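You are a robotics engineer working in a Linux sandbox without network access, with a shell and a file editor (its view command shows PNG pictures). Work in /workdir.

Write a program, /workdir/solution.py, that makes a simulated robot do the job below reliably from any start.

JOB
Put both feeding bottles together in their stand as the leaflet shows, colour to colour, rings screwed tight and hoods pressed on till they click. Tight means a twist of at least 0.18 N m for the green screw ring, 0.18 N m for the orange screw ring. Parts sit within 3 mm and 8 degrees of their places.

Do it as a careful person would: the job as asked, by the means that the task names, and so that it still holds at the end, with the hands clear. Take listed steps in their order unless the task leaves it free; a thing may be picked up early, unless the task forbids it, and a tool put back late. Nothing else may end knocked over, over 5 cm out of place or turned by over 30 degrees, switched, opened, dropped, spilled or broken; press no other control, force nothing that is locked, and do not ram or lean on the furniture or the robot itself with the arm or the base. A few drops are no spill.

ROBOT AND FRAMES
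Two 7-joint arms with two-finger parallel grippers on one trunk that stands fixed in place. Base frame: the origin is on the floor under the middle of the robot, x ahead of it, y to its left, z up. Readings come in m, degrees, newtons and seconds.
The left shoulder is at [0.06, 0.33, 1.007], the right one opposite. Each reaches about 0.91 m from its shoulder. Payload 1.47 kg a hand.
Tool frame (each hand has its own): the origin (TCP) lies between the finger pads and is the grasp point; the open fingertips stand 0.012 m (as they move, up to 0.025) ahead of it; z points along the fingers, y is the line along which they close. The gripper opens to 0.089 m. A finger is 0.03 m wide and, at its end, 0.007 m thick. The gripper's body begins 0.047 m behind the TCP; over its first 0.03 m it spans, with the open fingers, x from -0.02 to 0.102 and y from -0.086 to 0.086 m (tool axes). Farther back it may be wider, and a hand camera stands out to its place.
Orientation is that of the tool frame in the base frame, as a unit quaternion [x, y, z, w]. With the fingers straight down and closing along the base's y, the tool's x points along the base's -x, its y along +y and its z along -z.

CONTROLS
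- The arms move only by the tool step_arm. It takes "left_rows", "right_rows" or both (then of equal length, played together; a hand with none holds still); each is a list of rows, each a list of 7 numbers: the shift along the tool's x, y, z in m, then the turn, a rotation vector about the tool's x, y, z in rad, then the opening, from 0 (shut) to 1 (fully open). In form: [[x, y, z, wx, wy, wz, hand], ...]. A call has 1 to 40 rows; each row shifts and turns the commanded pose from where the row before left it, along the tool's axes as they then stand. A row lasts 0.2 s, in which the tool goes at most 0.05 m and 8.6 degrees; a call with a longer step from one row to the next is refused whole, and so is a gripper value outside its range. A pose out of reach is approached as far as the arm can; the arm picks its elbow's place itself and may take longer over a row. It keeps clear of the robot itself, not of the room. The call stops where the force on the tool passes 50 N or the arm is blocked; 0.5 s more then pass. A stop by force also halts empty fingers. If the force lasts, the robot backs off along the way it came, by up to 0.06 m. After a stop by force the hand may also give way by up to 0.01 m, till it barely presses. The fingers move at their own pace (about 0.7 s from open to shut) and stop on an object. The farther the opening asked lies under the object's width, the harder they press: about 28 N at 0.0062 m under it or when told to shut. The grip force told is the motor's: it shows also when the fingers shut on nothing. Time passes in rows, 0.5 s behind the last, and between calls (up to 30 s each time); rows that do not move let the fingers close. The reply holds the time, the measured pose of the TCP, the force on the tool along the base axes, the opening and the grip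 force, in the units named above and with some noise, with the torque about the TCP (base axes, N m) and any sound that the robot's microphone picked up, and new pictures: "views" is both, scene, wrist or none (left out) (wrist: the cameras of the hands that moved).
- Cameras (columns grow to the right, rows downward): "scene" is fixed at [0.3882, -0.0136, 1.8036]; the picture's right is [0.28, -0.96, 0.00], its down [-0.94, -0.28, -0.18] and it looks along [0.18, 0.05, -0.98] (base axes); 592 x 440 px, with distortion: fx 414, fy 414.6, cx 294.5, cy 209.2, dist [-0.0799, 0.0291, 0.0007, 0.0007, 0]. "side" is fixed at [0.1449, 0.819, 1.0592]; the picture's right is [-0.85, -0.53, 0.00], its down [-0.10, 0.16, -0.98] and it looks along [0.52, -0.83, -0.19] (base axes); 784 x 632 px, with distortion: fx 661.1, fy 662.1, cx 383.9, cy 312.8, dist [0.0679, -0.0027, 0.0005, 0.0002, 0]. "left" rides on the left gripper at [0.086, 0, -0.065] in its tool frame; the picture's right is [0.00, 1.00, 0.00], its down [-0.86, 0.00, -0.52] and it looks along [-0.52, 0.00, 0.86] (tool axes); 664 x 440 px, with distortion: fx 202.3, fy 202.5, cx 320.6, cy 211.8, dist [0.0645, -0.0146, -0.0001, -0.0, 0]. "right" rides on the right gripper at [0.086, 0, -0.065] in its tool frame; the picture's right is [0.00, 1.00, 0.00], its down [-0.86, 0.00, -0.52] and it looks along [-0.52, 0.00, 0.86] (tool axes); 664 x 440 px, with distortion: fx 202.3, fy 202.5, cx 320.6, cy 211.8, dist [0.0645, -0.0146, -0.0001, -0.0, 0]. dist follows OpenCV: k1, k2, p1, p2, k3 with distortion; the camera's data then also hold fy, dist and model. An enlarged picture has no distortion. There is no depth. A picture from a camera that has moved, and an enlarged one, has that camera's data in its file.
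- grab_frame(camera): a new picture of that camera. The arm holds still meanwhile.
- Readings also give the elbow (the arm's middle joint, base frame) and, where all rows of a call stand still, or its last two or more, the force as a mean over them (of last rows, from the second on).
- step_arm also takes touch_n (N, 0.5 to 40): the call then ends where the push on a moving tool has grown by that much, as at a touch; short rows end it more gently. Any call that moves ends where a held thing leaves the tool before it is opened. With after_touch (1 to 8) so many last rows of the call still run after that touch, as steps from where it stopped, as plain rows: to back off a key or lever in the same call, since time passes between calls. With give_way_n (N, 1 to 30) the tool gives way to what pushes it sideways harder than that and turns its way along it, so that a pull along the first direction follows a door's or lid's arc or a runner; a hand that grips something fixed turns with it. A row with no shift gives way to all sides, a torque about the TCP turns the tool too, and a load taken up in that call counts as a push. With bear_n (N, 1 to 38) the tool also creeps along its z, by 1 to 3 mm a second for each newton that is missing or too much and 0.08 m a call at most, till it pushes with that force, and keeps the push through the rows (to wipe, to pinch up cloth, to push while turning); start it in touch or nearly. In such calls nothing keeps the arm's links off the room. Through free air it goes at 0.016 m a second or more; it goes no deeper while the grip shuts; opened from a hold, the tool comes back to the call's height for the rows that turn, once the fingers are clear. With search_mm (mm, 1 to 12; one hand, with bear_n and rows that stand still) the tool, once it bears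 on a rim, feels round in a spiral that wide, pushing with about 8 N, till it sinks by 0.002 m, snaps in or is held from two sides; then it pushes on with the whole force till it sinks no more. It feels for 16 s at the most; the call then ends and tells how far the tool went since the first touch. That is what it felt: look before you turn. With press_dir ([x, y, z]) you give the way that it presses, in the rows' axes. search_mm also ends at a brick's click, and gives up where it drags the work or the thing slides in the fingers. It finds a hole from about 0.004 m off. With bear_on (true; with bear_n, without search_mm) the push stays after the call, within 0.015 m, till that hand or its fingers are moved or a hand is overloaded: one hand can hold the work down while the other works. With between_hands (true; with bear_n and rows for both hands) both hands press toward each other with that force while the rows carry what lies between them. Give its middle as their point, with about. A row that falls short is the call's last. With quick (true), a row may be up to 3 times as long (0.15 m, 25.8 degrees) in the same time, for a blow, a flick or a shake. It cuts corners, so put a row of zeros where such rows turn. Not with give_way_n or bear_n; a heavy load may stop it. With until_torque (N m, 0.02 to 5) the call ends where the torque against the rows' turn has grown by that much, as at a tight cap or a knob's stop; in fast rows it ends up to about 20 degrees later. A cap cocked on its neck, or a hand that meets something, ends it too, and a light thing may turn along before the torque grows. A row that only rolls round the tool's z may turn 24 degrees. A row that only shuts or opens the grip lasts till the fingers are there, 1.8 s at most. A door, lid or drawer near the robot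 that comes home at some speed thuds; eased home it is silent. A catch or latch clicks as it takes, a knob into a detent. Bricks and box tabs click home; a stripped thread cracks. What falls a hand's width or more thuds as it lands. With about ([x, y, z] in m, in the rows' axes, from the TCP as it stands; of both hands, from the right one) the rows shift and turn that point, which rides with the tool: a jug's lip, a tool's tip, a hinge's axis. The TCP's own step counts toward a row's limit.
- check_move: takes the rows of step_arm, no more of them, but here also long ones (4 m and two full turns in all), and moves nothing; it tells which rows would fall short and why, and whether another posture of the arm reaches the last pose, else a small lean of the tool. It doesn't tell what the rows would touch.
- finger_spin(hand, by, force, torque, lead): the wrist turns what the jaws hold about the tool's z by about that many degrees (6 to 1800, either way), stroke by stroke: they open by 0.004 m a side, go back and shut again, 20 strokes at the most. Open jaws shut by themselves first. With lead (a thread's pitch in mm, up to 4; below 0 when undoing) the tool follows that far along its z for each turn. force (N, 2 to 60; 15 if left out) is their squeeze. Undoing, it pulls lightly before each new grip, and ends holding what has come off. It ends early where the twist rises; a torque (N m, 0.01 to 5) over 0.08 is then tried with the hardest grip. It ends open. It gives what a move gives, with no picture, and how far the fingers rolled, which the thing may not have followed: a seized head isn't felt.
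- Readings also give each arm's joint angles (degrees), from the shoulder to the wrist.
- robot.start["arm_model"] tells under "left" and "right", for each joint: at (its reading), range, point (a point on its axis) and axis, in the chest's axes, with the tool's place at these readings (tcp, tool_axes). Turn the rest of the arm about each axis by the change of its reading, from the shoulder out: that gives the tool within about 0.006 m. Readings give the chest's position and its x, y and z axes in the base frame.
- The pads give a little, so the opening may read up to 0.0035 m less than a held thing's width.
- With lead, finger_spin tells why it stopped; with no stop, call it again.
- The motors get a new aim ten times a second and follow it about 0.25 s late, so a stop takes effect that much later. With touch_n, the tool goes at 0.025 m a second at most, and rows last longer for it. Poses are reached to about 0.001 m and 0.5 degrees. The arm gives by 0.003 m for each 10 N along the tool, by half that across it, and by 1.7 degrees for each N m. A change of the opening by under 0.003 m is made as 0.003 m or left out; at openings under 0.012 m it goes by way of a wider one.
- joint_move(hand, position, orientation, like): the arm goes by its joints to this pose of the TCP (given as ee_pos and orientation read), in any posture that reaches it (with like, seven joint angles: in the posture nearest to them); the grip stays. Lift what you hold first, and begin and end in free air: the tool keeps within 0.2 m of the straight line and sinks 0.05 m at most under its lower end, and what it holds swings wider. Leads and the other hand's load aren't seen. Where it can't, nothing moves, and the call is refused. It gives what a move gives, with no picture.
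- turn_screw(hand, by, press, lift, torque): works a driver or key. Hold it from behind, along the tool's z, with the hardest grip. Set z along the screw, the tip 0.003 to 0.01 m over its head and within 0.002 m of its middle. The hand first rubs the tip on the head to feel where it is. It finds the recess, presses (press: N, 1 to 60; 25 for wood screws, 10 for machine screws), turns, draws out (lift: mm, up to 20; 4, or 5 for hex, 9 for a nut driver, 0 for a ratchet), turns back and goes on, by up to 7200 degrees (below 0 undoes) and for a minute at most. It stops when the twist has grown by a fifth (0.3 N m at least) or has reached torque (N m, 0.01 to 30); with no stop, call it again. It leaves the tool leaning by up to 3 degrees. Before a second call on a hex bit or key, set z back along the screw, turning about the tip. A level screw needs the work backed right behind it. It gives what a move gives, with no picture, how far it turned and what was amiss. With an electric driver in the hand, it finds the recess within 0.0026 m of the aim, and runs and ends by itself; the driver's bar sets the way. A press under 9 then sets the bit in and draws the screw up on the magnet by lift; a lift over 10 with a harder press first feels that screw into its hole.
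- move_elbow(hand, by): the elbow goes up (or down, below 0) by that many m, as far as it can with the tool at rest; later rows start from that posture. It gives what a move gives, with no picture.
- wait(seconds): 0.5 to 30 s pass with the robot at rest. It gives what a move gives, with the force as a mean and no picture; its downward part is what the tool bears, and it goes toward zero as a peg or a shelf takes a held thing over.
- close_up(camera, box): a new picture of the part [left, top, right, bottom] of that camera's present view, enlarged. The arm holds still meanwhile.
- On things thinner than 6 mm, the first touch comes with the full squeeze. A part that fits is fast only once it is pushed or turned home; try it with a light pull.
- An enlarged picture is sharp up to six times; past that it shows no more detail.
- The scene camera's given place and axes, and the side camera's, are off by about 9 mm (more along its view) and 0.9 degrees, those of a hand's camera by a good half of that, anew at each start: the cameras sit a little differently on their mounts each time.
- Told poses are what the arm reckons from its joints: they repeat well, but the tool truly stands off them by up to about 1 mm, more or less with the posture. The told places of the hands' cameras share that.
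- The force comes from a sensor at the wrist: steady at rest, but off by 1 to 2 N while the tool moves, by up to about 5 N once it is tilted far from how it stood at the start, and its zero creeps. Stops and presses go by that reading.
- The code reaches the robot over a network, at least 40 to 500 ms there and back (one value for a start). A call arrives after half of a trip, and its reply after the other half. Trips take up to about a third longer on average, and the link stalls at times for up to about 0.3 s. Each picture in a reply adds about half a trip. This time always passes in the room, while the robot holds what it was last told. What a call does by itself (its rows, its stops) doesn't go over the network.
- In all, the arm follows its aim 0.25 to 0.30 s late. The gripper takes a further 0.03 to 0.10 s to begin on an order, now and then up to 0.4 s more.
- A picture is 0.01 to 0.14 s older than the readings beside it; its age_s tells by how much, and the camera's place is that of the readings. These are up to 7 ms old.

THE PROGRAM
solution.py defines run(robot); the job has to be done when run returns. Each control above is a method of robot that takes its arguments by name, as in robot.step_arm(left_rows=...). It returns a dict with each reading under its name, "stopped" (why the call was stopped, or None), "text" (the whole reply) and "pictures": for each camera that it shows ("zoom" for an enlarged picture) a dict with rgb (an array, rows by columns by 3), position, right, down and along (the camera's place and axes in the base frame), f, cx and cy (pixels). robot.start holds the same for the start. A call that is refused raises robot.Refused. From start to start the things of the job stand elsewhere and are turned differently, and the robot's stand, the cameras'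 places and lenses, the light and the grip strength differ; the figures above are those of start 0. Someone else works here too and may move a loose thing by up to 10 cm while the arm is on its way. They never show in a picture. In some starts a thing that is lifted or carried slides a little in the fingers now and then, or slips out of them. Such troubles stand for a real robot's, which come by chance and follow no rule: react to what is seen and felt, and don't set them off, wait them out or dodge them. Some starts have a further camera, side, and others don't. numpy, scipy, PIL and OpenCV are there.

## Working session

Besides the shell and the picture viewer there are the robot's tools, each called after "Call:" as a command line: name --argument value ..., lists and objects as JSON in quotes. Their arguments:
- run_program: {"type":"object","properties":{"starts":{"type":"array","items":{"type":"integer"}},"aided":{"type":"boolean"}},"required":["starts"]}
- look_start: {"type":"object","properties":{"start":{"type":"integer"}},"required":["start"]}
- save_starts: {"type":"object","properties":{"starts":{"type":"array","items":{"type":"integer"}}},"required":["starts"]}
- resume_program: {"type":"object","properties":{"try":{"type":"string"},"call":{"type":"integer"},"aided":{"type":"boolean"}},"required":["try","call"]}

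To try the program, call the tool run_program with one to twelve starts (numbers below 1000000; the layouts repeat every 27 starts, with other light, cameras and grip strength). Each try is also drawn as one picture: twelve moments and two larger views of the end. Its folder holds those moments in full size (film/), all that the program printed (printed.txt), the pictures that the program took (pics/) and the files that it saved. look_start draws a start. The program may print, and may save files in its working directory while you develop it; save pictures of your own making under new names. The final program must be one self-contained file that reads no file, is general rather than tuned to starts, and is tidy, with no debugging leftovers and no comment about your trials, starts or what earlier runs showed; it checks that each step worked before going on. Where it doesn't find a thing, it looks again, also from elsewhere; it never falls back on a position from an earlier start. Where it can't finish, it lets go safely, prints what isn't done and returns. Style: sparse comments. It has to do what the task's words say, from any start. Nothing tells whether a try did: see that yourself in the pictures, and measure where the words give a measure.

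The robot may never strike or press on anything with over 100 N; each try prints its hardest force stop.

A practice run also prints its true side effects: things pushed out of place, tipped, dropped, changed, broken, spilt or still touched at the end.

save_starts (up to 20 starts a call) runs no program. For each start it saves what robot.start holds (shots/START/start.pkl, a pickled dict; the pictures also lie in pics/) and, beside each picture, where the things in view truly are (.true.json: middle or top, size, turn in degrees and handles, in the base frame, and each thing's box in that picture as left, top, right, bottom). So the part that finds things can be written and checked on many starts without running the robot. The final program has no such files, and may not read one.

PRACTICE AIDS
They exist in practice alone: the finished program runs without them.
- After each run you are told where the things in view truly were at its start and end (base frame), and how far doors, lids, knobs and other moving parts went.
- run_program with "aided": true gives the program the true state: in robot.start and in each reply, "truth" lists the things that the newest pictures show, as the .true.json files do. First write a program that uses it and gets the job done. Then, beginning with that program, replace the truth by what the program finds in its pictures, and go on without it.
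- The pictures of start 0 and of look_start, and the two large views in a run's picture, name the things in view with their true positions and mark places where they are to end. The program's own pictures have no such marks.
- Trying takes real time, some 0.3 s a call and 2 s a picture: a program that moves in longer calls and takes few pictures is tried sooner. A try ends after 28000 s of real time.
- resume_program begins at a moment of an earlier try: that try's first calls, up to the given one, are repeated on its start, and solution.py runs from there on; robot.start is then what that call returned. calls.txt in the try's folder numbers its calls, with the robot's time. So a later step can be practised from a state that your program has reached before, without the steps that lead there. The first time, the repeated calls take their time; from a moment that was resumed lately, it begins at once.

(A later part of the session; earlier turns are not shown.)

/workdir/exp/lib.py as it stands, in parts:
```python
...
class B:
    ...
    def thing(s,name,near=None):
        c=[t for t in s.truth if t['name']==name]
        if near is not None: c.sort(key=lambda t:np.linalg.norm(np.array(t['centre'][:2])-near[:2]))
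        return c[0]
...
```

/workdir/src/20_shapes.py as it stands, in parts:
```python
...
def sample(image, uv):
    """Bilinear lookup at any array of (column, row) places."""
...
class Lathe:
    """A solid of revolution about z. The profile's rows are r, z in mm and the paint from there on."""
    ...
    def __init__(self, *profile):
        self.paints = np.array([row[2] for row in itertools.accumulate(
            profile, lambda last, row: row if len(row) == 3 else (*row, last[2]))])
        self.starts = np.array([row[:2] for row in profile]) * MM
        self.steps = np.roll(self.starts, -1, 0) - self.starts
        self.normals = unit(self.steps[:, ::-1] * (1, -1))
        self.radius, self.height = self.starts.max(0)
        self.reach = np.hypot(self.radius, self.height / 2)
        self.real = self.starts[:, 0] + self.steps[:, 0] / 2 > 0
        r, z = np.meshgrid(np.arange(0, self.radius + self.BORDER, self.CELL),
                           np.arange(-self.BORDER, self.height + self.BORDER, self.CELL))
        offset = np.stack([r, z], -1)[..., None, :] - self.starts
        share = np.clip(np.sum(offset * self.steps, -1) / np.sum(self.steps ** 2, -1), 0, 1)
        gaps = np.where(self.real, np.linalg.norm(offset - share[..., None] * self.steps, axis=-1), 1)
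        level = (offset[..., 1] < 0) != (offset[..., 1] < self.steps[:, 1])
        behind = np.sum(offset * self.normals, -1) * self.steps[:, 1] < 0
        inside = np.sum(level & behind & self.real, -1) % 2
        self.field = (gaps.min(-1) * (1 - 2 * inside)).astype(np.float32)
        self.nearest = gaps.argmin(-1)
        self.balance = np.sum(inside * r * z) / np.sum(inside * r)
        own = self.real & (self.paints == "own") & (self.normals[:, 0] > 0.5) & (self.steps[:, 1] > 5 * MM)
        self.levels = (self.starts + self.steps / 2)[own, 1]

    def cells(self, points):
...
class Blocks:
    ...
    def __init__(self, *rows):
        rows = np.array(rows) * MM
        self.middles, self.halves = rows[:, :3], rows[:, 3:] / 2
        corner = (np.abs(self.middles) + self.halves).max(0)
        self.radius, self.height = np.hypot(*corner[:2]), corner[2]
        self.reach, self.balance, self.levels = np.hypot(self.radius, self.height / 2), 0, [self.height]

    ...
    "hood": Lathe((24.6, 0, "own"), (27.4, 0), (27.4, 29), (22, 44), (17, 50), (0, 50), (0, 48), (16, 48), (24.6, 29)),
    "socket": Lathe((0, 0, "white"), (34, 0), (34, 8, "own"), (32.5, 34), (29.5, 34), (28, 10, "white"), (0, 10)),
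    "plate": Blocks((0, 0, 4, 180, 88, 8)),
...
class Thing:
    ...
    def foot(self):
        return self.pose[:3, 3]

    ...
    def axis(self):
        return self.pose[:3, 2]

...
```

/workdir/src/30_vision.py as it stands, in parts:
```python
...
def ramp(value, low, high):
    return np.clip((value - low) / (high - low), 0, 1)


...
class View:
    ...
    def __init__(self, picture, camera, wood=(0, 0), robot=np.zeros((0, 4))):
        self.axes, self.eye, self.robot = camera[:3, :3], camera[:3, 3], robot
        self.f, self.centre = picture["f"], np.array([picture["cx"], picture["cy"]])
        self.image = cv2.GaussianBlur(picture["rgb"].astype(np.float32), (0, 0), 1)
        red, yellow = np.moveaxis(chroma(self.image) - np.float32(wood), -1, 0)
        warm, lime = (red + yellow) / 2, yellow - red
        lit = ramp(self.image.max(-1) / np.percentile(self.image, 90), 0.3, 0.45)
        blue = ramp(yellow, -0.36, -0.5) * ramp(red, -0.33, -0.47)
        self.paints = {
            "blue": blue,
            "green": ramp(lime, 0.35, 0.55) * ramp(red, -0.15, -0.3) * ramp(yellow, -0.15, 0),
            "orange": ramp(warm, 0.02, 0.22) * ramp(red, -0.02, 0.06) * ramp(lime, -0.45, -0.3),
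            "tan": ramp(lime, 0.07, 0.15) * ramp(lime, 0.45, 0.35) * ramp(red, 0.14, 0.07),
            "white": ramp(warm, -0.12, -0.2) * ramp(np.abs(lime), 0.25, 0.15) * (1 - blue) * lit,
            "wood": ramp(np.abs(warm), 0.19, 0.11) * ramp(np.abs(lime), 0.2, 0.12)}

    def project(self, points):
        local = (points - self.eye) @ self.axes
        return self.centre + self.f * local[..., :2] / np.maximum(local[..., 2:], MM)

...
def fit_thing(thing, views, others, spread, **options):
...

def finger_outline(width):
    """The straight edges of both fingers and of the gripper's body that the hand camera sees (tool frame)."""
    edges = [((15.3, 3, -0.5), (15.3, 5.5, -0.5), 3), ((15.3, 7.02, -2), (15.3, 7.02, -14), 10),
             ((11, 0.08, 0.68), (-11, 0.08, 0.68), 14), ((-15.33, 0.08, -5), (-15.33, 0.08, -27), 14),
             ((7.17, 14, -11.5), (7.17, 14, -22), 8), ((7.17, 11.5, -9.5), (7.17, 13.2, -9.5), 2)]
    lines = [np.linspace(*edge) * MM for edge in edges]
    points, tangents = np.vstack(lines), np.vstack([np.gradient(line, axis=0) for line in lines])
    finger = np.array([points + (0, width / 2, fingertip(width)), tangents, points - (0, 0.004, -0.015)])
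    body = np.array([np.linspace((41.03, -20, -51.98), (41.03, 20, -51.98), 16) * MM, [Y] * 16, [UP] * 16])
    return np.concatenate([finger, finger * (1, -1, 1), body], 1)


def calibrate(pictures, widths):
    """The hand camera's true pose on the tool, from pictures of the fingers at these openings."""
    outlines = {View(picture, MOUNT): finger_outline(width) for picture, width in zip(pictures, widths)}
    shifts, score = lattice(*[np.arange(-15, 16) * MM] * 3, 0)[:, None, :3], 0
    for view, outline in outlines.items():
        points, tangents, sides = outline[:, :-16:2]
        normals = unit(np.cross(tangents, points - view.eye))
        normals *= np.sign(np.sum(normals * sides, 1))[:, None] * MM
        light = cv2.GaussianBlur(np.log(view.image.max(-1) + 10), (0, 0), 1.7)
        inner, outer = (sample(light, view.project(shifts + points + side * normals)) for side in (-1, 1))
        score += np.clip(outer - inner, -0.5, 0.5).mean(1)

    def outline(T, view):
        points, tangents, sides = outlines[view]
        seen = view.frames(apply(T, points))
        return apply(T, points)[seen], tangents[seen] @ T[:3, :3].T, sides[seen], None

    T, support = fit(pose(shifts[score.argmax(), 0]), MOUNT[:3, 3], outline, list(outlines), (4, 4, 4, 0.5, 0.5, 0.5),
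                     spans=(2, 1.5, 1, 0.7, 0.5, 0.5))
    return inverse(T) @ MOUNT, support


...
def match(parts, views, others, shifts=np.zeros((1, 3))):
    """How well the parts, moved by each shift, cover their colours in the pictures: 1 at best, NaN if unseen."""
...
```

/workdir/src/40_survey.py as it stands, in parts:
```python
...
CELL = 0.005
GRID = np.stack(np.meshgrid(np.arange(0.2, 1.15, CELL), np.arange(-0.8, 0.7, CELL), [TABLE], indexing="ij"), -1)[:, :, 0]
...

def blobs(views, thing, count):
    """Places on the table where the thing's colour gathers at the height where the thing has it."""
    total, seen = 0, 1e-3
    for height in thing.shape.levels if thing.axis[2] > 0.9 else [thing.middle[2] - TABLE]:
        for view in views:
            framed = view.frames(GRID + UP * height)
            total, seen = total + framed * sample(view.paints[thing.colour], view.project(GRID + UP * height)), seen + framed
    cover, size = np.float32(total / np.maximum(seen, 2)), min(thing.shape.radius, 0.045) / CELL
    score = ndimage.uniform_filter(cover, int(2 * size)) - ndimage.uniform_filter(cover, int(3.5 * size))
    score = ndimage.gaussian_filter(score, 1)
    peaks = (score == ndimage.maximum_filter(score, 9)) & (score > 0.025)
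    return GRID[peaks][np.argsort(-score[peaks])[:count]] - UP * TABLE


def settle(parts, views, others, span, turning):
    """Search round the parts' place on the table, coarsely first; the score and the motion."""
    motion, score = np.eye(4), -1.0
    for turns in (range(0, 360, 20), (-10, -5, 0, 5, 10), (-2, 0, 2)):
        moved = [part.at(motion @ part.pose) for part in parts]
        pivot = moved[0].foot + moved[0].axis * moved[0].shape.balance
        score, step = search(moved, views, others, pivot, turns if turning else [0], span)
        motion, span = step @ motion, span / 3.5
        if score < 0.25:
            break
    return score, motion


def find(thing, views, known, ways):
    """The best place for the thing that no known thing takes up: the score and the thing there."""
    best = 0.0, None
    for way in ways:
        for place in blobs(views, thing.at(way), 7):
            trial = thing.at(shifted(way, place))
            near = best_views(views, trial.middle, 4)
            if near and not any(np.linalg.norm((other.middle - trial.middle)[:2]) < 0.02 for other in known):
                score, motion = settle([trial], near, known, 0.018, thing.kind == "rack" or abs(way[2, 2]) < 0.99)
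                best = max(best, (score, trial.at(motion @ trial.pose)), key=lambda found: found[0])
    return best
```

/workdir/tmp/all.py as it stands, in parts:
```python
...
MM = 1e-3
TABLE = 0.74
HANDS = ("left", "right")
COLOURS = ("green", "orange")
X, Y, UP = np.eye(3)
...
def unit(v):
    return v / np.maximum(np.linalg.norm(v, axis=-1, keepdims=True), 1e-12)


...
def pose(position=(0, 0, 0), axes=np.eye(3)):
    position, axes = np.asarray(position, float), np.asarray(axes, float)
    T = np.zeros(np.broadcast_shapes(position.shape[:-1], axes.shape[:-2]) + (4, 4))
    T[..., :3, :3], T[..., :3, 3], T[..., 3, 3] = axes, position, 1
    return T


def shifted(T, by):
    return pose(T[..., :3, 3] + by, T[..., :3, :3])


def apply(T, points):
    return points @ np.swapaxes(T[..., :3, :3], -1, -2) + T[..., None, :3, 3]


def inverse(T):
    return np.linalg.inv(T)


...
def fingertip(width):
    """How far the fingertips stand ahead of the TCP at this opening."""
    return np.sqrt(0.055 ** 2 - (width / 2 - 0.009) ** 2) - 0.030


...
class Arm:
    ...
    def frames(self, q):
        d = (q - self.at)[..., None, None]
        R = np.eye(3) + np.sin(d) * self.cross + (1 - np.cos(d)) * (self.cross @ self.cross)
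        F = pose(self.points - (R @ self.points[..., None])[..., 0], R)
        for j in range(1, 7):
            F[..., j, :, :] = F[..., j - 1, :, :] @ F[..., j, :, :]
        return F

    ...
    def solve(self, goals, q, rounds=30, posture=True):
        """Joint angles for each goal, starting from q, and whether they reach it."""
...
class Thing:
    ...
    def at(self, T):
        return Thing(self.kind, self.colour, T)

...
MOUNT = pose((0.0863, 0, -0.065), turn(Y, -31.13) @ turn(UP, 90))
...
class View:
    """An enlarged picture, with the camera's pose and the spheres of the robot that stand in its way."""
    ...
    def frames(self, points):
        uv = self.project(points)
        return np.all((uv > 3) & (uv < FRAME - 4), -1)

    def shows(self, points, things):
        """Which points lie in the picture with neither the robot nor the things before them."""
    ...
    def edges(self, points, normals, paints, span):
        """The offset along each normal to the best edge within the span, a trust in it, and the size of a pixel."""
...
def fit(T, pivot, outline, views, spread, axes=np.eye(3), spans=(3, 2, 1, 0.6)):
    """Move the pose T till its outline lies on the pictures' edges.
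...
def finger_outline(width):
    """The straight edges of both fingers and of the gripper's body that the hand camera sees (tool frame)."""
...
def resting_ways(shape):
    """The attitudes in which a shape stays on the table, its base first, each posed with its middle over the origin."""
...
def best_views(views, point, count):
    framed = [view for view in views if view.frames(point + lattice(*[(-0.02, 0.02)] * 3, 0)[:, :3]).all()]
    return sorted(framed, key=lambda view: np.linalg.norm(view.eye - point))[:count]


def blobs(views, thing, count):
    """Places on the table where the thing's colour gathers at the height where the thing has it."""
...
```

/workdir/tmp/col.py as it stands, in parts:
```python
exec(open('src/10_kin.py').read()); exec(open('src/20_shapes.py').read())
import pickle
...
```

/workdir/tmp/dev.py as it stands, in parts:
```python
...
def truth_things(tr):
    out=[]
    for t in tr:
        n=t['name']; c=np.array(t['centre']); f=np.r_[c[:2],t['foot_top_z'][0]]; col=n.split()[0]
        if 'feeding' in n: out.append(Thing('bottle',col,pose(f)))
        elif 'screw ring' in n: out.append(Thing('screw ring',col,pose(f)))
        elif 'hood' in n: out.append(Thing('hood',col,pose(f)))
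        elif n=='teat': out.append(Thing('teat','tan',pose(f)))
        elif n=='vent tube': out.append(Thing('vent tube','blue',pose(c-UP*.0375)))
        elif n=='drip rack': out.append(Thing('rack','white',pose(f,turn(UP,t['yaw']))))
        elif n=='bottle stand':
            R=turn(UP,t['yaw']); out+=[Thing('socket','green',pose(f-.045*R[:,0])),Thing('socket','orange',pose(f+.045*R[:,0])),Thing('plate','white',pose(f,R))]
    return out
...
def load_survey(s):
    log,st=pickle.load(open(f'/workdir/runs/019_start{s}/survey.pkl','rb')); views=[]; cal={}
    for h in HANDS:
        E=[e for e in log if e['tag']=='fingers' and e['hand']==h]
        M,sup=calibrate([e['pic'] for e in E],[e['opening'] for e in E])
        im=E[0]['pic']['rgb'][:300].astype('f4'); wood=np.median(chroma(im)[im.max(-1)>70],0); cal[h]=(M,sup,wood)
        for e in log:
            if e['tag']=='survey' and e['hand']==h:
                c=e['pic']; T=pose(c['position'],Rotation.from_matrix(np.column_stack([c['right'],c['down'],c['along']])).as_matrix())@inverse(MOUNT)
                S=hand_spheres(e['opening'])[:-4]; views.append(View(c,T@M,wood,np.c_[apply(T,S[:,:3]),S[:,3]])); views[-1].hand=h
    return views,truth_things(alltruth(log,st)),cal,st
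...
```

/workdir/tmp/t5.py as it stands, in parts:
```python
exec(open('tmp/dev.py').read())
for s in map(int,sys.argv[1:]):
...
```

```bash
cd /workdir; cat > tmp/t6.py <<'E'
exec(open('tmp/dev.py').read())
# collect edge measurements as rays in camera coordinates, for fingers and parts
out={}
for s in range(54,66):
    views,truth,cal,st=load_survey(s); solid=[t for t in truth if t.kind!='vent tube']
    log,_=pickle.load(open(f'runs/019_start{s}/survey.pkl','rb'))
    for h in HANDS:
        M=cal[h][0]; F=[]; O=[]
        for e in log:
            if e['tag']=='fingers' and e['hand']==h:
                v=View(e['pic'],M); P,T,S=finger_outline(e['opening']); N=unit(np.cross(T,P-v.eye)); N*=np.sign(np.sum(N*S,1))[:,None]
                off,tr,px=v.edges(P,N,None,.8*MM); ok=v.frames(P)&(tr>.15); ray=unit((P+off[:,None]*N-v.eye)@v.axes)
                F.append((e['opening'],ok,ray,tr))
        for v in views:
            if v.hand!=h: continue
            parts=[t for t in solid if t.kind in('screw ring','hood','teat','socket','bottle') and v.frames(t.middle)]
            if len(parts)<3: continue
            def outline(T,view,ids=None):
                R=[]
                for t in parts:
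                    f=t.outline(view); ok=view.shows(f[0]+.3*MM*unit(f[2]),solid); R.append([apply(T,f[0][ok]),f[1][ok],f[2][ok],f[3][ok],np.array([t.kind]*ok.sum(),'U12'),(f[0][ok]-t.foot)])
                R=[np.concatenate(c) for c in zip(*R)]
                return R if ids else R[:4]
            c=np.mean([t.middle for t in parts],0)
            T,sup=fit(np.eye(4),c,outline,[v],(5,5,5,.5,.5,.5),spans=(7,5,3,2,1,1))
            P,Tn,S,pa,kind,loc=outline(T,v,1); N=unit(np.cross(Tn,P-v.eye)); N*=np.sign(np.sum(N*S,1))[:,None]
            off,tr,px=v.edges(P,N,pa,2*MM); ok=tr>.1
            ray=unit((P+off[:,None]*N-v.eye)@v.axes); tool=pose(v.eye,v.axes)@inverse(M)
            O.append(dict(tool=tool,P=apply(inverse(T),P)[ok],T=Tn[ok],S=S[ok],ray=ray[ok],tr=tr[ok],kind=kind[ok],loc=loc[ok],off=off[ok]))
        out[s,h]=dict(M=M,F=F,O=O)
pickle.dump(out,open('tmp/rays.pkl','wb'))
E
time python tmp/t6.py
cat > tmp/t7.py <<'E'
exec(open('tmp/dev.py').read())
from scipy.optimize import least_squares
D=pickle.load(open('tmp/rays.pkl','rb'))
def cam(M,x): return pose(M[:3,3]+x[:3]*MM,Rotation.from_rotvec(np.radians(x[3:6])).as_matrix()@M[:3,:3])
def res(C,P,T,S,ray,k=1):
    r=unit(ray*(k,k,1))@C[:3,:3].T; N=unit(np.cross(T,P-C[:3,3])); N*=np.sign(np.sum(N*S,1))[:,None]
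    return np.sum(r*N,1)*np.linalg.norm(P-C[:3,3],axis=1)/MM
K=np.r_[np.tile(np.repeat(range(6),(3,10,14,14,8,2)),2),[6]*16]
for (s,h),d in D.items():
    if not d['O']: continue
    def fo(x):
        M=cam(MOUNT,x); return np.concatenate([res(o['tool']@M,o['P'],o['T'],o['S'],o['ray'],1+x[6]/100)*.15 for o in d['O']])
    def ff(x,body=1):
        M=cam(MOUNT,x); return np.concatenate([(res(M,*finger_outline(w),ray,1+x[6]/100)*np.where(K==6,body,1))[ok]*5 for w,ok,ray,tr in d['F']])
    x0=np.r_[(d['M'][:3,3]-MOUNT[:3,3])/MM,np.degrees(Rotation.from_matrix(d['M'][:3,:3]@MOUNT[:3,:3].T).as_rotvec()),0]
    a=least_squares(lambda x:np.r_[fo(x),x[6]*100,x[:3]/4,x[3:6]/.4],x0).x
    b=least_squares(lambda x:np.r_[fo(x),ff(x,0),x[6]/1,x[:3]/4,x[3:6]/.4],x0,loss='soft_l1').x
    M=cam(MOUNT,b); r=[res(M,*finger_outline(w),ray,1+b[6]/100) for w,ok,ray,tr in d['F']]
    print(s,h[0],'fing',x0[:6],'obj',a[:6],'joint',b,'body %.2f'%np.median(r[0][K==6]),int(d['F'][0][1][K==6].sum()),'rms %.3f'%np.median(np.abs(ff(b,0))/5))
E
python tmp/t7.py
```

```text
54 l fing [-1.2   3.59  3.17 -0.14 -0.14 -0.04] obj [-1.07  2.11  1.17 -0.25 -0.19 -0.14] joint [-1.39  3.61  4.24 -0.11 -0.36 -0.05  0.84] body 0.62 0 rms 0.023
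54 r fing [ 4.76  2.49  4.74 -0.07  0.03 -0.  ] obj [ 4.27  3.06  2.97 -0.08 -0.    0.01] joint [ 4.67  2.31  5.78 -0.15 -0.24 -0.05  0.7 ] body 0.63 0 rms 0.033
55 l fing [-4.2  -1.99  7.05  0.16  0.06 -0.47] obj [-5.29 -2.59  4.56 -0.04  0.23 -0.62] joint [-4.34 -2.44  7.74 -0.03 -0.09 -0.61  0.57] body 0.48 0 rms 0.029
55 r fing [-0.26  4.04  1.56  0.68  0.26 -0.21] obj [ 0.94  3.37 -0.52  0.56 -0.1  -0.21] joint [-0.13  4.05  2.75  0.7  -0.14 -0.22  0.62] body 0.73 0 rms 0.026
56 l fing [ 1.69 -0.69 -6.92  0.34 -0.12  0.1 ] obj [ 1.   -2.04 -8.07  0.22  0.15 -0.05] joint [ 1.22 -0.7  -6.81  0.35  0.07  0.08  0.43] body -0.01 16 rms 0.020
56 r fing [ 2.74  1.93 -6.17 -0.4   0.74 -0.13] obj [ 3.36  2.98 -7.28 -0.48  0.65 -0.21] joint [ 2.62  1.25 -5.33 -0.65  0.61 -0.32  0.6 ] body 0.49 16 rms 0.039
57 l fing [ 1.7  -0.45 -5.25  0.24  0.09 -0.29] obj [ 3.08 -0.48 -5.63  0.2  -0.28 -0.35] joint [ 1.83 -0.61 -4.32  0.19 -0.21 -0.34  0.45] body 0.56 16 rms 0.018
57 r fing [-2.9   3.55  5.55  0.06  0.16 -0.17] obj [-2.87  3.48  3.7  -0.    0.18 -0.26] joint [-3.01  3.3   6.2  -0.01  0.03 -0.26  0.55] body 0.39 0 rms 0.026
58 l fing [-1.13  1.38 -3.05  0.24  0.93  0.05] obj [ 0.09  1.65 -3.23  0.41  0.12  0.22] joint [-0.34  2.01 -1.12  0.42  0.04  0.27  0.46] body 1.27 16 rms 0.074
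58 r fing [-0.36 -3.46  1.33  0.2  -0.25  0.01] obj [-0.81 -3.14 -1.57  0.11 -0.27 -0.03] joint [-0.42 -3.77  2.48  0.1  -0.56 -0.09  0.75] body 0.68 16 rms 0.035
59 l fing [ 9.51 -2.41 -4.01 -0.1  -0.89  0.5 ] obj [ 8.33 -3.28 -7.03  0.01 -0.18  0.49] joint [ 8.51 -1.93 -4.48  0.1  -0.35  0.61  0.59] body -0.41 16 rms 0.037
59 r fing [-5.86 -1.36 -1.88 -0.11  0.73  0.02] obj [-6.14 -0.63 -3.24 -0.02  0.32 -0.04] joint [-5.37 -1.54 -0.1  -0.15 -0.01 -0.05  0.73] body 1.18 16 rms 0.036
60 l fing [-2.46 -2.01  4.99 -0.6   0.29  0.24] obj [-3.03  0.06  2.57 -0.54  0.42  0.47] joint [-2.52 -2.02  5.52 -0.73  0.16  0.32  0.42] body 0.27 0 rms 0.047
60 r fing [ 6.22  0.12 -3.23  0.25 -0.37  0.08] obj [ 5.99  0.83 -6.49  0.33  0.29  0.26] joint [ 5.06  0.4  -3.49  0.32  0.22  0.18  0.78] body -0.26 16 rms 0.020
61 l fing [ 0.88 -1.83  0.01  0.07  0.07  0.1 ] obj [ 0.2  -2.29 -0.94  0.1   0.15  0.17] joint [ 0.82 -1.49  0.31  0.18  0.    0.21  0.25] body 0.15 16 rms 0.030
61 r fing [ 4.78 -1.95  1.42 -0.12 -0.18 -0.02] obj [ 5.52 -1.73 -0.97 -0.17 -0.25  0.04] joint [ 4.43 -2.04  2.47 -0.17 -0.33 -0.04  0.92] body 0.59 0 rms 0.058
62 l fing [ 0.84  0.59  4.67 -0.29  0.1   0.18] obj [ 0.95 -0.76  2.91 -0.5   0.28  0.21] joint [ 0.39  0.66  5.21 -0.31  0.16  0.24  0.74] body 0.28 0 rms 0.028
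62 r fing [-3.75  2.67 -1.79 -0.04  0.52 -0.71] obj [-2.92  2.69 -2.3  -0.26 -0.32 -0.93] joint [-2.9   1.79  0.41 -0.33 -0.5  -1.    0.68] body 1.44 16 rms 0.029
63 l fing [ 2.31  2.62 -2.39  0.15 -0.52 -0.21] obj [ 2.27 -0.83 -3.23 -0.19 -0.02 -0.35] joint [ 1.33  2.77 -2.77  0.22  0.03 -0.18  0.61] body -0.37 16 rms 0.025
63 r fing [ 1.62 -0.97 -5.22  0.04  0.11 -0.06] obj [ 2.2  -0.67 -6.07  0.17 -0.22 -0.13] joint [ 1.88 -0.99 -3.99  0.09 -0.34 -0.11  0.56] body 0.73 16 rms 0.031
64 l fing [-2.26 -2.04 -2.49  0.38  0.54  0.2 ] obj [-2.8  -1.93 -2.34  0.47 -0.24  0.3 ] joint [-0.98 -1.75 -0.68  0.45 -0.55  0.31  0.06] body 1.26 16 rms 0.032
64 r fing [-8.17 -1.2   3.97 -0.01  0.17 -0.13] obj [-8.31 -2.42  2.22  0.01  0.17 -0.13] joint [-8.2  -0.84  4.49  0.18  0.02 -0.06  0.42] body 0.30 0 rms 0.041
65 l fing [-8.66 -0.41  3.64 -0.36  0.25  0.58] obj [-7.38 -0.75  3.1  -0.35  0.15  0.55] joint [-8.89 -0.33  3.9  -0.31  0.3   0.6   0.38] body 0.10 2 rms 0.030
65 r fing [ 2.85  2.2   0.92  0.08  0.11 -0.32] obj [ 1.77  2.29 -0.49 -0.09 -0.27 -0.37] joint [ 3.5   1.7   2.37 -0.09 -0.62 -0.46  0.32] body 0.86 16 rms 0.035
real	0m27.836s
user	0m26.134s
sys	0m1.687s
```

```bash
cd /workdir; cat > tmp/t8.py <<'E'
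exec(open('tmp/t7.py').read().split('for (s,h),d in D.items():')[0])
R=[]
for (s,h),d in D.items():
    def fo(x):
        M=cam(MOUNT,x); return np.concatenate([res(o['tool']@M,o['P'],o['T'],o['S'],o['ray'],1+x[6]/100)*.15 for o in d['O']])
    def ff(x,body=1):
        M=cam(MOUNT,x); return np.concatenate([(res(M,*finger_outline(w),ray,1+x[6]/100)*np.where(K==6,body,1))[ok]*5 for w,ok,ray,tr in d['F']])
    x0=np.r_[(d['M'][:3,3]-MOUNT[:3,3])/MM,np.degrees(Rotation.from_matrix(d['M'][:3,:3]@MOUNT[:3,:3].T).as_rotvec()),0]
    b=least_squares(lambda x:np.r_[fo(x),ff(x,0),(x[6]-.55)*100,x[:3]/4,x[3:6]/.4],x0,loss='soft_l1').x
    a=least_squares(lambda x:np.r_[ff(x,0),(x[6]-.55)*100,x[:3]/4,x[3:6]/.4],x0,loss='soft_l1').x
    M=cam(MOUNT,b); w,ok,ray,tr=d['F'][0]; r=unit(ray*(1.0055,1.0055,1))[K==6][6:10].mean(0)@M[:3,:3].T
    print(s,h[0],b[:6],'pads only - joint',(a-b)[:6],'resid',np.median(res(M,*finger_outline(w),ray,1.0055)[K==6]).round(2) if ok[K==6].sum()>10 else '')
    if ok[K==6].sum()>10: R.append((M[:3,3]/MM,r))
A=np.array([unit(np.array([r[2],-r[0]])) for p,r in R]); b=np.array([a@p[[0,2]] for a,(p,r) in zip(A,R)]); x=np.linalg.lstsq(A,b,rcond=None)[0]; print(x,A@x-b)
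E
python tmp/t8.py
```

```text
54 l [-1.27  3.53  3.94 -0.15 -0.33 -0.08] pads only - joint [-0.04 -0.19 -0.05 -0.08  0.04 -0.05] resid 
54 r [ 4.73  2.35  5.62 -0.14 -0.22 -0.04] pads only - joint [-0.27  0.17 -0.38  0.07  0.25  0.05] resid 
55 l [-4.33 -2.45  7.72 -0.03 -0.09 -0.61] pads only - joint [-0.2   0.38 -0.29  0.16  0.2   0.11] resid 
55 r [-0.1   4.08  2.69  0.72 -0.14 -0.21] pads only - joint [-0.18  0.12 -0.22  0.03  0.16  0.05] resid 
56 l [ 1.15 -0.66 -6.69  0.37  0.07  0.1 ] pads only - joint [ 0.11  0.14  0.12  0.03 -0.08  0.05] resid 0.04
56 r [ 2.64  1.26 -5.38 -0.64  0.61 -0.31] pads only - joint [ 0.01  0.48  0.04  0.19 -0.01  0.12] resid 0.46
57 l [ 1.78 -0.57 -4.21  0.21 -0.22 -0.33] pads only - joint [-0.15  0.05 -0.19  0.01  0.12  0.02] resid 0.62
57 r [-3.01  3.3   6.19 -0.01  0.03 -0.26] pads only - joint [-0.21  0.23 -0.27  0.06  0.19  0.09] resid 
58 l [-0.39  2.03 -1.02  0.43  0.04  0.27] pads only - joint [ 0.13 -0.27  0.16 -0.11 -0.11 -0.07] resid 1.32
58 r [-0.32 -3.7   2.28  0.12 -0.56 -0.07] pads only - joint [-0.18  0.42 -0.25  0.14  0.17  0.14] resid 0.56
59 l [ 8.53 -1.94 -4.52  0.1  -0.34  0.61] pads only - joint [-0.08 -0.26 -0.08 -0.12  0.06 -0.04] resid -0.43
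59 r [-5.29 -1.48 -0.29 -0.12  0.   -0.04] pads only - joint [-0.22  0.14 -0.25  0.01  0.19  0.08] resid 1.07
60 l [-2.58 -1.98  5.64 -0.71  0.16  0.33] pads only - joint [-0.36 -0.15 -0.49  0.05  0.33 -0.13] resid 
60 r [ 5.19  0.48 -3.72  0.34  0.22  0.2 ] pads only - joint [ 0.23 -0.26  0.33 -0.06 -0.19 -0.1 ] resid -0.38
61 l [ 0.69 -1.4   0.63  0.21 -0.02  0.24] pads only - joint [-0.4  -0.43 -0.53 -0.15  0.34 -0.14] resid 0.33
61 r [ 4.6  -1.92  2.06 -0.12 -0.3  -0.01] pads only - joint [ 0.15 -0.2   0.26 -0.03 -0.15 -0.09] resid 
62 l [ 0.47  0.6   5.01 -0.34  0.18  0.22] pads only - joint [ 0.03 -0.04  0.06  0.02 -0.03 -0.04] resid 
62 r [-2.84  1.82  0.27 -0.32 -0.49 -0.99] pads only - joint [-0.1   0.48 -0.09  0.18  0.08  0.14] resid 1.36
63 l [ 1.36  2.75 -2.82  0.22  0.03 -0.19] pads only - joint [-0.27 -0.18 -0.36 -0.07  0.22 -0.05] resid -0.4
63 r [ 1.88 -0.99 -4.    0.09 -0.34 -0.11] pads only - joint [-0.39  0.05 -0.48 -0.04  0.31  0.06] resid 0.73
64 l [-1.21 -1.56 -0.2   0.53 -0.58  0.37] pads only - joint [-0.12 -0.3  -0.15 -0.08  0.1  -0.11] resid 1.52
64 r [-8.26 -0.87  4.63  0.17  0.01 -0.07] pads only - joint [-0.25 -0.35 -0.3  -0.18  0.22 -0.08] resid 
65 l [-8.96 -0.29  4.07 -0.3   0.28  0.61] pads only - joint [-0.14 -0.04 -0.18 -0.04  0.12  0.01] resid 
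65 r [ 3.39  1.63  2.59 -0.12 -0.63 -0.48] pads only - joint [-0.31  0.48 -0.42  0.18  0.27  0.14] resid 0.99
[ 40.41 -51.15] [ 0.46  0.07 -0.07 -0.76  0.05  0.98 -0.53  0.93  0.26 -0.81  0.94 -0.19 -0.96 -0.37]
```

```bash
cd /workdir; cat > tmp/t9.py <<'E'
exec(open('tmp/t7.py').read().split('for (s,h),d in D.items():')[0])
for k in (0.995,1.0,1.005,1.01,1.015):
    cost=0; XS=[]
    for (s,h),d in D.items():
        def fo(x):
            M=cam(MOUNT,x); return np.concatenate([res(o['tool']@M,o['P'],o['T'],o['S'],o['ray'],k)*1.5 for o in d['O']])
        x0=np.r_[(d['M'][:3,3]-MOUNT[:3,3])/MM,np.degrees(Rotation.from_matrix(d['M'][:3,:3]@MOUNT[:3,:3].T).as_rotvec())]
        r=least_squares(fo,x0,loss='soft_l1'); cost+=r.cost; XS.append(r.x)
    print(k,cost,np.mean(XS,0),np.std(XS,0))
# mean residual per kind and profile height after the per-view fit
import collections
A=collections.defaultdict(list)
for d in D.values():
    for o in d['O']:
        for kd,l,off in zip(o['kind'],o['loc'],o['off']): A[kd,int(round(np.hypot(*l[:2])/MM)),int(l[2]/MM/4)*4].append(off/MM)
for kd in sorted({k[0] for k in A}): print(kd,[(k[1],k[2],round(float(np.median(v)),2)) for k,v in sorted(A.items()) if k[0]==kd and len(v)>150])
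E
python tmp/t9.py
```

```text
0.995 48378.76088742694 [ 0.97  0.11 -2.89  0.01  0.01 -0.04] [4.39 2.36 3.93 0.32 0.3  0.34]
1.0 47888.41640803547 [-0.14  0.09 -1.52  0.    0.05 -0.04] [4.36 2.24 3.92 0.32 0.3  0.35]
1.005 48005.34870988131 [-1.24  0.07 -0.16 -0.    0.08 -0.05] [4.35 2.16 3.9  0.32 0.31 0.36]
1.01 48728.60541088469 [-2.34  0.04  1.19 -0.01  0.12 -0.05] [4.34 2.11 3.89 0.33 0.31 0.36]
1.015 50011.07642571295 [-3.43  0.01  2.53 -0.01  0.16 -0.05] [4.33 2.09 3.88 0.34 0.31 0.37]
bottle [(17, 116, 0.25), (18, 116, 0.25), (20, 108, 0.11), (20, 116, 0.13), (21, 108, -0.01), (21, 116, 0.19), (24, 96, 0.48), (26, 92, 0.13), (27, 0, 0.44), (27, 8, 0.05), (27, 12, -0.4), (27, 16, -0.41), (27, 20, -0.4), (27, 24, -0.32), (27, 28, -0.27), (27, 32, -0.27), (27, 36, -0.26), (27, 40, -0.24), (27, 44, -0.26), (27, 48, -0.26), (27, 52, -0.26), (27, 56, -0.24), (27, 64, -0.37), (27, 68, -0.82), (27, 76, -0.85), (27, 80, 0.35), (27, 88, -0.38)]
hood [(17, 48, -0.2), (22, 40, -0.63), (22, 44, -0.37), (23, 40, -0.66), (24, 36, -0.69), (25, 32, -0.58), (26, 32, -0.48), (27, 0, -0.31), (27, 4, -0.8), (27, 8, -0.59), (27, 12, -0.49), (27, 16, -0.38), (27, 20, -0.26), (27, 24, -0.25), (27, 28, -0.43)]
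screw ring [(16, 16, -0.41), (16, 20, 0.12), (21, 0, -0.29), (23, 20, 0.06), (24, 12, 0.03), (24, 16, 0.12), (24, 20, -0.03), (26, 0, 0.71), (27, 0, 0.11), (27, 4, 0.1), (27, 8, 0.01), (27, 12, -0.55)]
socket [(28, 8, 0.23), (29, 32, 0.61), (30, 32, 0.66), (32, 32, -0.33), (33, 16, -0.37), (33, 20, -0.27), (33, 24, -0.27), (33, 28, -0.43), (33, 32, -0.42), (34, 8, -0.67), (34, 12, -0.45)]
teat [(4, 40, 0.12), (5, 28, -0.29), (5, 32, 0.17), (6, 32, 0.16), (6, 36, 0.09), (12, 20, -0.41), (13, 20, -0.2), (15, 12, 0.74), (15, 16, 0.15), (16, 12, 0.69), (16, 16, 0.24), (20, 0, 0.07)]
```

```bash
cd /workdir; cat > tmp/t10.py <<'E'
exec(open('tmp/t7.py').read().split('for (s,h),d in D.items():')[0])
def fol(p,width):
    a,t2,dz,b,c,y0,fx,fy,fz,ws,dz2=p
    edges=[((a,3,dz),(a,5.5,dz),3),((a,t2,-2),(a,t2,-14),10),((11,y0,c),(-11,y0,c),14),((-b,y0,-5),(-b,y0,-27),14),((fx,fy,-11.5),(fx,fy,-22),8),((fx,11.5,-fz),(fx,13.2,-fz),2)]
    lines=[np.linspace(*e)*MM for e in edges]; P,T=np.vstack(lines),np.vstack([np.gradient(l,axis=0) for l in lines])
    f=np.array([P+(0,width/2*(1+ws/100),fingertip(width)+(dz2*MM if width<.05 else 0)),T,P-(0,.004,-.015)]); return np.concatenate([f,f*(1,-1,1)],1)
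p0=np.array([15.3,7.02,-.5,15.33,.68,.08,7.17,14,9.5,0,0]); keys=list(D); n=len(p0)
def block(p,x,d,wo=.15):
    M=cam(MOUNT,x); r=[(res(M,*fol(p,w),ray[:-16])*5)[ok[:-16]] for w,ok,ray,tr in d['F']]
    if wo: r+=[res(o['tool']@M,o['P'],o['T'],o['S'],o['ray'])*wo for o in d['O']]
    return np.r_[np.concatenate(r),x[:3]/4,x[3:]/.4]
for free in (0,1):
    sp=np.array([2]*9+[2 if free else 1e-3]*2); p=p0.copy(); XS=[np.r_[(D[k]['M'][:3,3]-MOUNT[:3,3])/MM,np.degrees(Rotation.from_matrix(D[k]['M'][:3,:3]@MOUNT[:3,:3].T).as_rotvec())] for k in keys]
    for it in range(5):
        H=np.zeros((n+6*len(keys),)*2); g=np.zeros(len(H)); H[:n,:n]+=np.diag(sp**-2.); g[:n]+=(p0-p)/sp**2; cost=0
        for i,k in enumerate(keys):
            v=np.r_[p,XS[i]]; r=block(v[:n],v[n:],D[k]); J=np.array([(block((v+e)[:n],(v+e)[n:],D[k])-r)/.01 for e in np.eye(n+6)*.01]).T
            w=1/np.sqrt(1+r*r); w[-6:]=1; ix=np.r_[:n,n+6*i:n+6*i+6]; H[np.ix_(ix,ix)]+=J.T@(w[:,None]*J); g[ix]-=J.T@(w*r); cost+=np.sum(np.sqrt(1+r*r)-1)
        x=np.linalg.solve(H,g); p+=x[:n]; XS=[a+b for a,b in zip(XS,x[n:].reshape(-1,6))]
    E=np.array([least_squares(lambda x:block(p,x,D[k],0),x,loss='soft_l1').x-x for k,x in zip(keys,XS)])
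    print(cost,p,'mean cam',np.mean(XS,0),'pads-joint',E.mean(0),E.std(0))
E
python tmp/t10.py
```

```text
1214.9235862104683 [15.32  7.03 -2.21 15.29 -1.03  0.08  7.22 14.01 11.19  0.   -0.  ] mean cam [ 0.09  0.17 -1.56  0.02  0.02 -0.03] pads-joint [0.   0.02 0.01 0.01 0.   0.01] [0.18 0.28 0.24 0.11 0.15 0.08]
1210.2740765701801 [16.43  6.92 -3.36 13.7  -2.21  0.08  8.45 13.79 12.2  -1.54 -0.22] mean cam [ 0.11  0.17 -1.54  0.02  0.02 -0.03] pads-joint [ 0.02  0.02  0.03  0.01 -0.01  0.01] [0.17 0.28 0.24 0.11 0.15 0.08]
```

```bash
cd /workdir; python - <<'E'
s=open('src/30_vision.py').read()
a=s.index('def finger_outline'); b=s.index('def calibrate')
s=s[:a]+'''def finger_outline(width):
    """The straight edges of the fingers that the hand camera sees: points, tangents, outward sides (tool frame)."""
    edges = [((15.32, 3, -2.2), (15.32, 5.5, -2.2), 3), ((15.32, 7.03, -4), (15.32, 7.03, -15), 10),
             ((11, 0.08, -1.03), (-11, 0.08, -1.03), 14), ((-15.29, 0.08, -7), (-15.29, 0.08, -29), 14),
             ((7.22, 14, -13), (7.22, 14, -23), 8), ((7.22, 11.5, -11.2), (7.22, 13.2, -11.2), 2)]
    lines = [np.linspace(*edge) * MM for edge in edges]
    points, tangents = np.vstack(lines), np.vstack([np.gradient(line, axis=0) for line in lines])
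    finger = np.array([points + (0, width / 2, fingertip(width)), tangents, points - (0, 0.004, -0.017)])
    return np.concatenate([finger, finger * (1, -1, 1)], 1)


'''+s[b:]
s=s.replace("outline[:, :-16:2]","outline[:, ::2]").replace("(4, 4, 4, 0.5, 0.5, 0.5),\n","(4, 4, 4, 0.35, 0.35, 0.35),\n")
open('src/30_vision.py','w').write(s)
E
cat > tmp/t3.py <<'E'
exec(open('tmp/dev.py').read())
for s in (55,64):
    views,truth,cal,st=load_survey(s); solid=[t for t in truth if t.kind!='vent tube']
    for t in solid:
        if t.kind=='plate': continue
        near=best_views(views,t.middle,4); o=[x for x in solid if x is not t and x.kind!='plate']
        B=blobs(views,t.at(resting_ways(t.shape)[0]),20); d=np.linalg.norm((B-t.foot)[:,:2],axis=1)
        print(s,t,np.array([match([t],[v],o)[0] for v in near]),'blob rank',d.argmin(),'off %.0f'%(d.min()/MM),len(B))
E
python tmp/t3.py
```

```text
55 green socket [0.33 0.41 0.41 0.38] blob rank 2 off 3 15
55 orange socket [0.23 0.18 0.19 0.22] blob rank 2 off 2 20
55 green bottle [0.73 0.64 0.9  0.86] blob rank 11 off 10 16
55 tan teat [0.9  0.83 0.91 0.84] blob rank 1 off 6 20
55 orange bottle [0.56 0.58 0.64 0.64] blob rank 2 off 185 20
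55 tan teat [0.78 0.88 0.87 0.77] blob rank 0 off 7 20
55 green screw ring [0.86 0.91 0.84 0.88] blob rank 1 off 3 18
55 green hood [0.9  0.92 0.89 0.88] blob rank 0 off 4 14
55 orange screw ring [0.54 0.32 0.59 0.51] blob rank 0 off 8 20
55 orange hood [0.33 0.67 0.5  0.66] blob rank 0 off 9 20
55 white rack [0.79 0.83 0.92 0.85] blob rank 1 off 14 20
64 green socket [0.46 0.41 0.44 0.31] blob rank 2 off 3 10
64 orange socket [0.32 0.25 0.14 0.04] blob rank 2 off 4 18
64 green bottle [0.65 0.76 0.86 0.77] blob rank 12 off 12 15
64 tan teat [0.95 0.86 0.8  0.73] blob rank 1 off 8 20
64 orange bottle [0.51 0.78 0.62 0.61] blob rank 5 off 80 15
64 tan teat [0.91 0.89 0.78 0.77] blob rank 0 off 11 20
64 green screw ring [0.89 0.76 0.88 0.78] blob rank 1 off 5 18
64 green hood [0.88 0.93 0.92 0.95] blob rank 0 off 5 14
64 orange screw ring [0.67 0.56 0.72 0.63] blob rank 1 off 4 20
64 orange hood [0.63 0.57 0.75 0.65] blob rank 0 off 9 18
64 white rack [0.8  0.73 0.82 0.7 ] blob rank 2 off 17 20
```

```bash
cd /workdir; python - <<'E'
s=open('src/20_shapes.py').read()
s=s.replace('''Lathe((0, 0, "white"), (34, 0), (34, 8, "own"), (32.5, 34), (29.5, 34), (28, 10, "white"), (0, 10)),''','''Lathe((28, 8, "own"), (33.5, 8), (32.2, 34), (28.9, 34)),''')
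s=s.replace('''        own = self.real & (self.paints == "own") & (self.normals[:, 0] > 0.5) & (self.steps[:, 1] > 5 * MM)
        self.levels = (self.starts + self.steps / 2)[own, 1]
''','').replace("self.reach, self.balance, self.levels = np.hypot(self.radius, self.height / 2), 0, [self.height]","self.reach, self.balance = np.hypot(self.radius, self.height / 2), self.height")
open('src/20_shapes.py','w').write(s)
s=open('src/30_vision.py').read()
s=s.replace('''        lit = ramp(self.image.max(-1) / np.percentile(self.image, 90), 0.3, 0.45)
''','''        light = self.image.max(-1) / np.median(self.image.max(-1))
''').replace("(1 - blue) * lit,","(1 - blue) * ramp(light, 0.45, 0.65),").replace('''ramp(red, -0.02, 0.06) * ramp(lime, -0.45, -0.3),''','''ramp(red, -0.02, 0.06) * ramp(lime, -0.45, -0.3) * ramp(light, 0.4, 0.7),''')
open('src/30_vision.py','w').write(s)
s=open('src/40_survey.py').read()
a=s.index('def blobs'); b=s.index('def settle')
s=s[:a]+'''def blobs(views, thing, count):
    """Places on the table over which the thing's main paint gathers in all views."""
    points = GRID + UP * (thing.foot[2] + thing.axis[2] * thing.shape.balance - TABLE)
    paint = "white" if thing.kind == "bottle" else thing.colour
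    framed = [view.frames(points) for view in views]
    total = sum(seen * sample(view.paints[paint], view.project(points)) for view, seen in zip(views, framed))
    cover, size = (total / np.maximum(sum(framed), 1.3)) ** 2, min(thing.shape.radius, 0.045) / CELL
    score = ndimage.uniform_filter(cover, int(2 * size)) - 1.3 * ndimage.uniform_filter(cover, int(3.5 * size))
    score = ndimage.gaussian_filter(score, 1)
    peaks = (score == ndimage.maximum_filter(score, 9)) & (score > 0.01)
    return GRID[peaks][np.argsort(-score[peaks])[:count]] - UP * TABLE


'''+s[b:]
a=s.index('def find')
s=s[:a]+'''def refine(thing, views, others, spread=3):
    """Fit a thing that rests on the table; one that lies may also turn and rock."""
    lying = abs(thing.axis[2]) < 0.99
    return fit_thing(thing, views, others, (spread, spread, 2, 5, 5, 5) if lying else (spread, spread, 0, 0, 0, 0))


def sightings(thing, views, known, ways):
    """The places where the thing may rest, each with a rating."""
    found = []
    for way in ways:
        for place in blobs(views, thing.at(way), 10):
            trial = thing.at(shifted(way, place))
            near = best_views(views, trial.middle, 4)
            if near and not any(overlap(trial, other) for other in known):
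                score, motion = settle([trial], near, known, 0.018, thing.kind == "rack" or abs(way[2, 2]) < 0.99)
                trial, support = trial.at(motion @ trial.pose), 1
                if score > 0.25 and thing.kind != "rack":
                    trial, support = refine(trial, near, known)
                found.append((score * support * (score > 0.25), trial))
    return found


def overlap(thing, other):
    return np.linalg.norm((thing.middle - other.middle)[:2]) < 0.022
'''
open('src/40_survey.py','w').write(s)
E
cat > tmp/t4.py <<'E'
exec(open('tmp/dev.py').read())
ORDER=[(k,c) for k in('socket','bottle','screw ring','hood') for c in COLOURS]+[('teat','tan'),('vent tube','blue')]
for s in map(int,sys.argv[1:]):
    t0=time.time(); views,truth,cal,st=load_survey(s); out=[]; known=[]
    for kind,col in [('rack','white')]+ORDER:
        th=Thing(kind,col); C=sorted(sightings(th,views,known,resting_ways(th.shape)[:1]),key=lambda c:-c[0])
        if kind=='rack': known=[C[0][1]]
        T=[t for t in truth if t.kind==kind and t.colour==col]
        o=col[0]+kind[:3]
        for t in T:
            g=[(q,np.linalg.norm((x.middle-t.middle)[:2])/MM) for q,x in C if np.linalg.norm((x.middle-t.middle)[:2])<.01]
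            o+=' %.2f e%.1f'%g[0] if g else ' MISS'
        bad=[q for q,x in C if all(np.linalg.norm((x.middle-t.middle)[:2])>.022 for t in T)]
        out.append(o+(' (%.2f)'%bad[0] if bad and bad[0]>.15 else ''))
    print(s,'%.0fs'%(time.time()-t0),'; '.join(out),flush=True)
E
(python tmp/t4.py 54 55 56 57 58 59 > tmp/o1.txt 2>&1 &  python tmp/t4.py 60 61 62 63 64 65 > tmp/o2.txt 2>&1; wait); cat tmp/o1.txt tmp/o2.txt
```

```text
54 12s wrac 0.85 e1.2 (0.55); gsoc 0.27 e3.2; osoc 0.23 e2.1; gbot 0.53 e1.1 (0.33); obot 0.38 e0.9 (0.30); gscr 0.74 e0.6 (0.26); oscr 0.54 e1.2 (0.19); ghoo 0.86 e0.7 (0.30); ohoo 0.58 e1.1 (0.23); ttea 0.60 e0.9 0.61 e0.4 (0.27); bven 0.85 e1.5 0.77 e1.3
55 12s wrac 0.85 e1.2 (0.65); gsoc 0.28 e3.1; osoc 0.35 e3.1; gbot 0.47 e0.4 (0.26); obot 0.40 e1.2 (0.32); gscr 0.68 e1.5 (0.26); oscr 0.46 e0.4 (0.22); ghoo 0.79 e1.1 (0.26); ohoo 0.54 e1.5 (0.20); ttea 0.73 e0.7 0.74 e1.9; bven 0.72 e1.5 0.69 e1.7
56 12s wrac 0.80 e1.0 (0.56); gsoc 0.19 e0.9; osoc 0.20 e2.0; gbot 0.32 e3.6 (0.31); obot 0.42 e4.2 (0.27); gscr 0.53 e1.0 (0.21); oscr 0.64 e5.0 (0.21); ghoo 0.80 e4.6 (0.21); ohoo 0.49 e1.7 (0.28); ttea 0.60 e4.4 0.56 e2.2; bven 0.90 e1.5 0.69 e1.9
57 10s wrac 0.85 e0.7 (0.51); gsoc 0.31 e1.8; osoc 0.26 e3.7; gbot 0.49 e0.5 (0.31); obot 0.49 e0.4 (0.32); gscr 0.74 e0.1 (0.15); oscr 0.63 e0.2 (0.23); ghoo 0.53 e0.1 (0.22); ohoo 0.63 e0.5 (0.23); ttea 0.80 e0.5 0.79 e0.7; bven 0.82 e0.7 0.86 e0.2
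58 13s wrac 0.83 e2.3 (0.51); gsoc 0.19 e1.0; osoc 0.26 e1.0; gbot 0.29 e1.5 (0.25); obot 0.40 e1.8 (0.18); gscr 0.73 e2.5 (0.23); oscr 0.68 e2.6 (0.22); ghoo 0.67 e2.8 (0.26); ohoo 0.44 e1.4 (0.22); ttea 0.62 e2.1 0.58 e1.4; bven 0.76 e2.4 0.82 e2.8
59 13s wrac 0.82 e2.6 (0.64); gsoc 0.25 e1.2; osoc 0.22 e2.2; gbot 0.45 e0.5 (0.30); obot 0.42 e0.7 (0.28); gscr 0.57 e2.6 (0.21); oscr 0.48 e0.8 (0.21); ghoo 0.70 e0.8 (0.21); ohoo 0.55 e2.0 (0.20); ttea 0.66 e2.1 0.75 e2.4; bven 0.71 e2.3 0.84 e1.9
60 13s wrac 0.93 e1.6 (0.57); gsoc 0.39 e2.0; osoc 0.26 e2.5; gbot 0.40 e1.2 (0.24); obot 0.37 e1.0 (0.28); gscr 0.62 e1.8 (0.25); oscr 0.41 e1.9 (0.26); ghoo 0.79 e1.6 (0.27); ohoo 0.60 e2.0; ttea 0.77 e1.8 0.68 e1.4; bven 0.87 e1.9 0.79 e1.2
61 12s wrac 0.84 e1.6 (0.54); gsoc 0.27 e2.2; osoc 0.25 e1.1; gbot 0.46 e0.2 (0.30); obot 0.47 e0.6 (0.30); gscr 0.74 e1.5 (0.26); oscr 0.51 e0.3 (0.21); ghoo 0.77 e1.1 (0.29); ohoo 0.52 e1.3 (0.18); ttea 0.78 e1.4 0.76 e0.6; bven 0.86 e1.3 0.67 e2.1
62 11s wrac 0.91 e1.5 (0.67); gsoc 0.21 e2.5; osoc 0.18 e2.5; gbot 0.41 e2.7 (0.28); obot 0.39 e2.7 (0.27); gscr 0.81 e1.0 (0.22); oscr 0.27 e3.8 (0.18); ghoo 0.79 e4.0; ohoo 0.44 e1.3; ttea 0.78 e1.5 0.59 e2.6 (0.24); bven 0.35 e2.2 0.48 e2.1
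63 13s wrac 0.85 e0.8 (0.45); gsoc 0.32 e1.7; osoc 0.27 e3.1; gbot 0.45 e1.5 (0.30); obot 0.44 e1.1 (0.31); gscr 0.73 e0.8 (0.22); oscr 0.55 e1.0 (0.23); ghoo 0.78 e0.5 (0.29); ohoo 0.52 e0.6 (0.18); ttea 0.68 e1.5 0.74 e0.4; bven 0.79 e0.4 0.83 e1.2
64 13s wrac 0.82 e2.6 (0.64); gsoc 0.29 e3.9; osoc 0.26 e4.7; gbot 0.52 e0.9 (0.29); obot 0.46 e1.7 (0.31); gscr 0.76 e1.5 (0.21); oscr 0.55 e1.3 (0.24); ghoo 0.75 e0.8 (0.27); ohoo 0.56 e2.7 (0.24); ttea 0.72 e0.9 0.76 e1.1; bven 0.60 e1.9 0.45 e2.3
65 12s wrac 0.89 e0.7 (0.66); gsoc 0.23 e1.7; osoc 0.18 e2.5; gbot 0.42 e0.8 (0.21); obot 0.35 e1.9 (0.27); gscr 0.78 e1.5 (0.21); oscr 0.43 e2.6; ghoo 0.84 e3.7 (0.29); ohoo 0.31 e1.6 (0.20); ttea 0.59 e2.8 0.54 e3.2; bven 0.45 e2.5 0.83 e2.0
```

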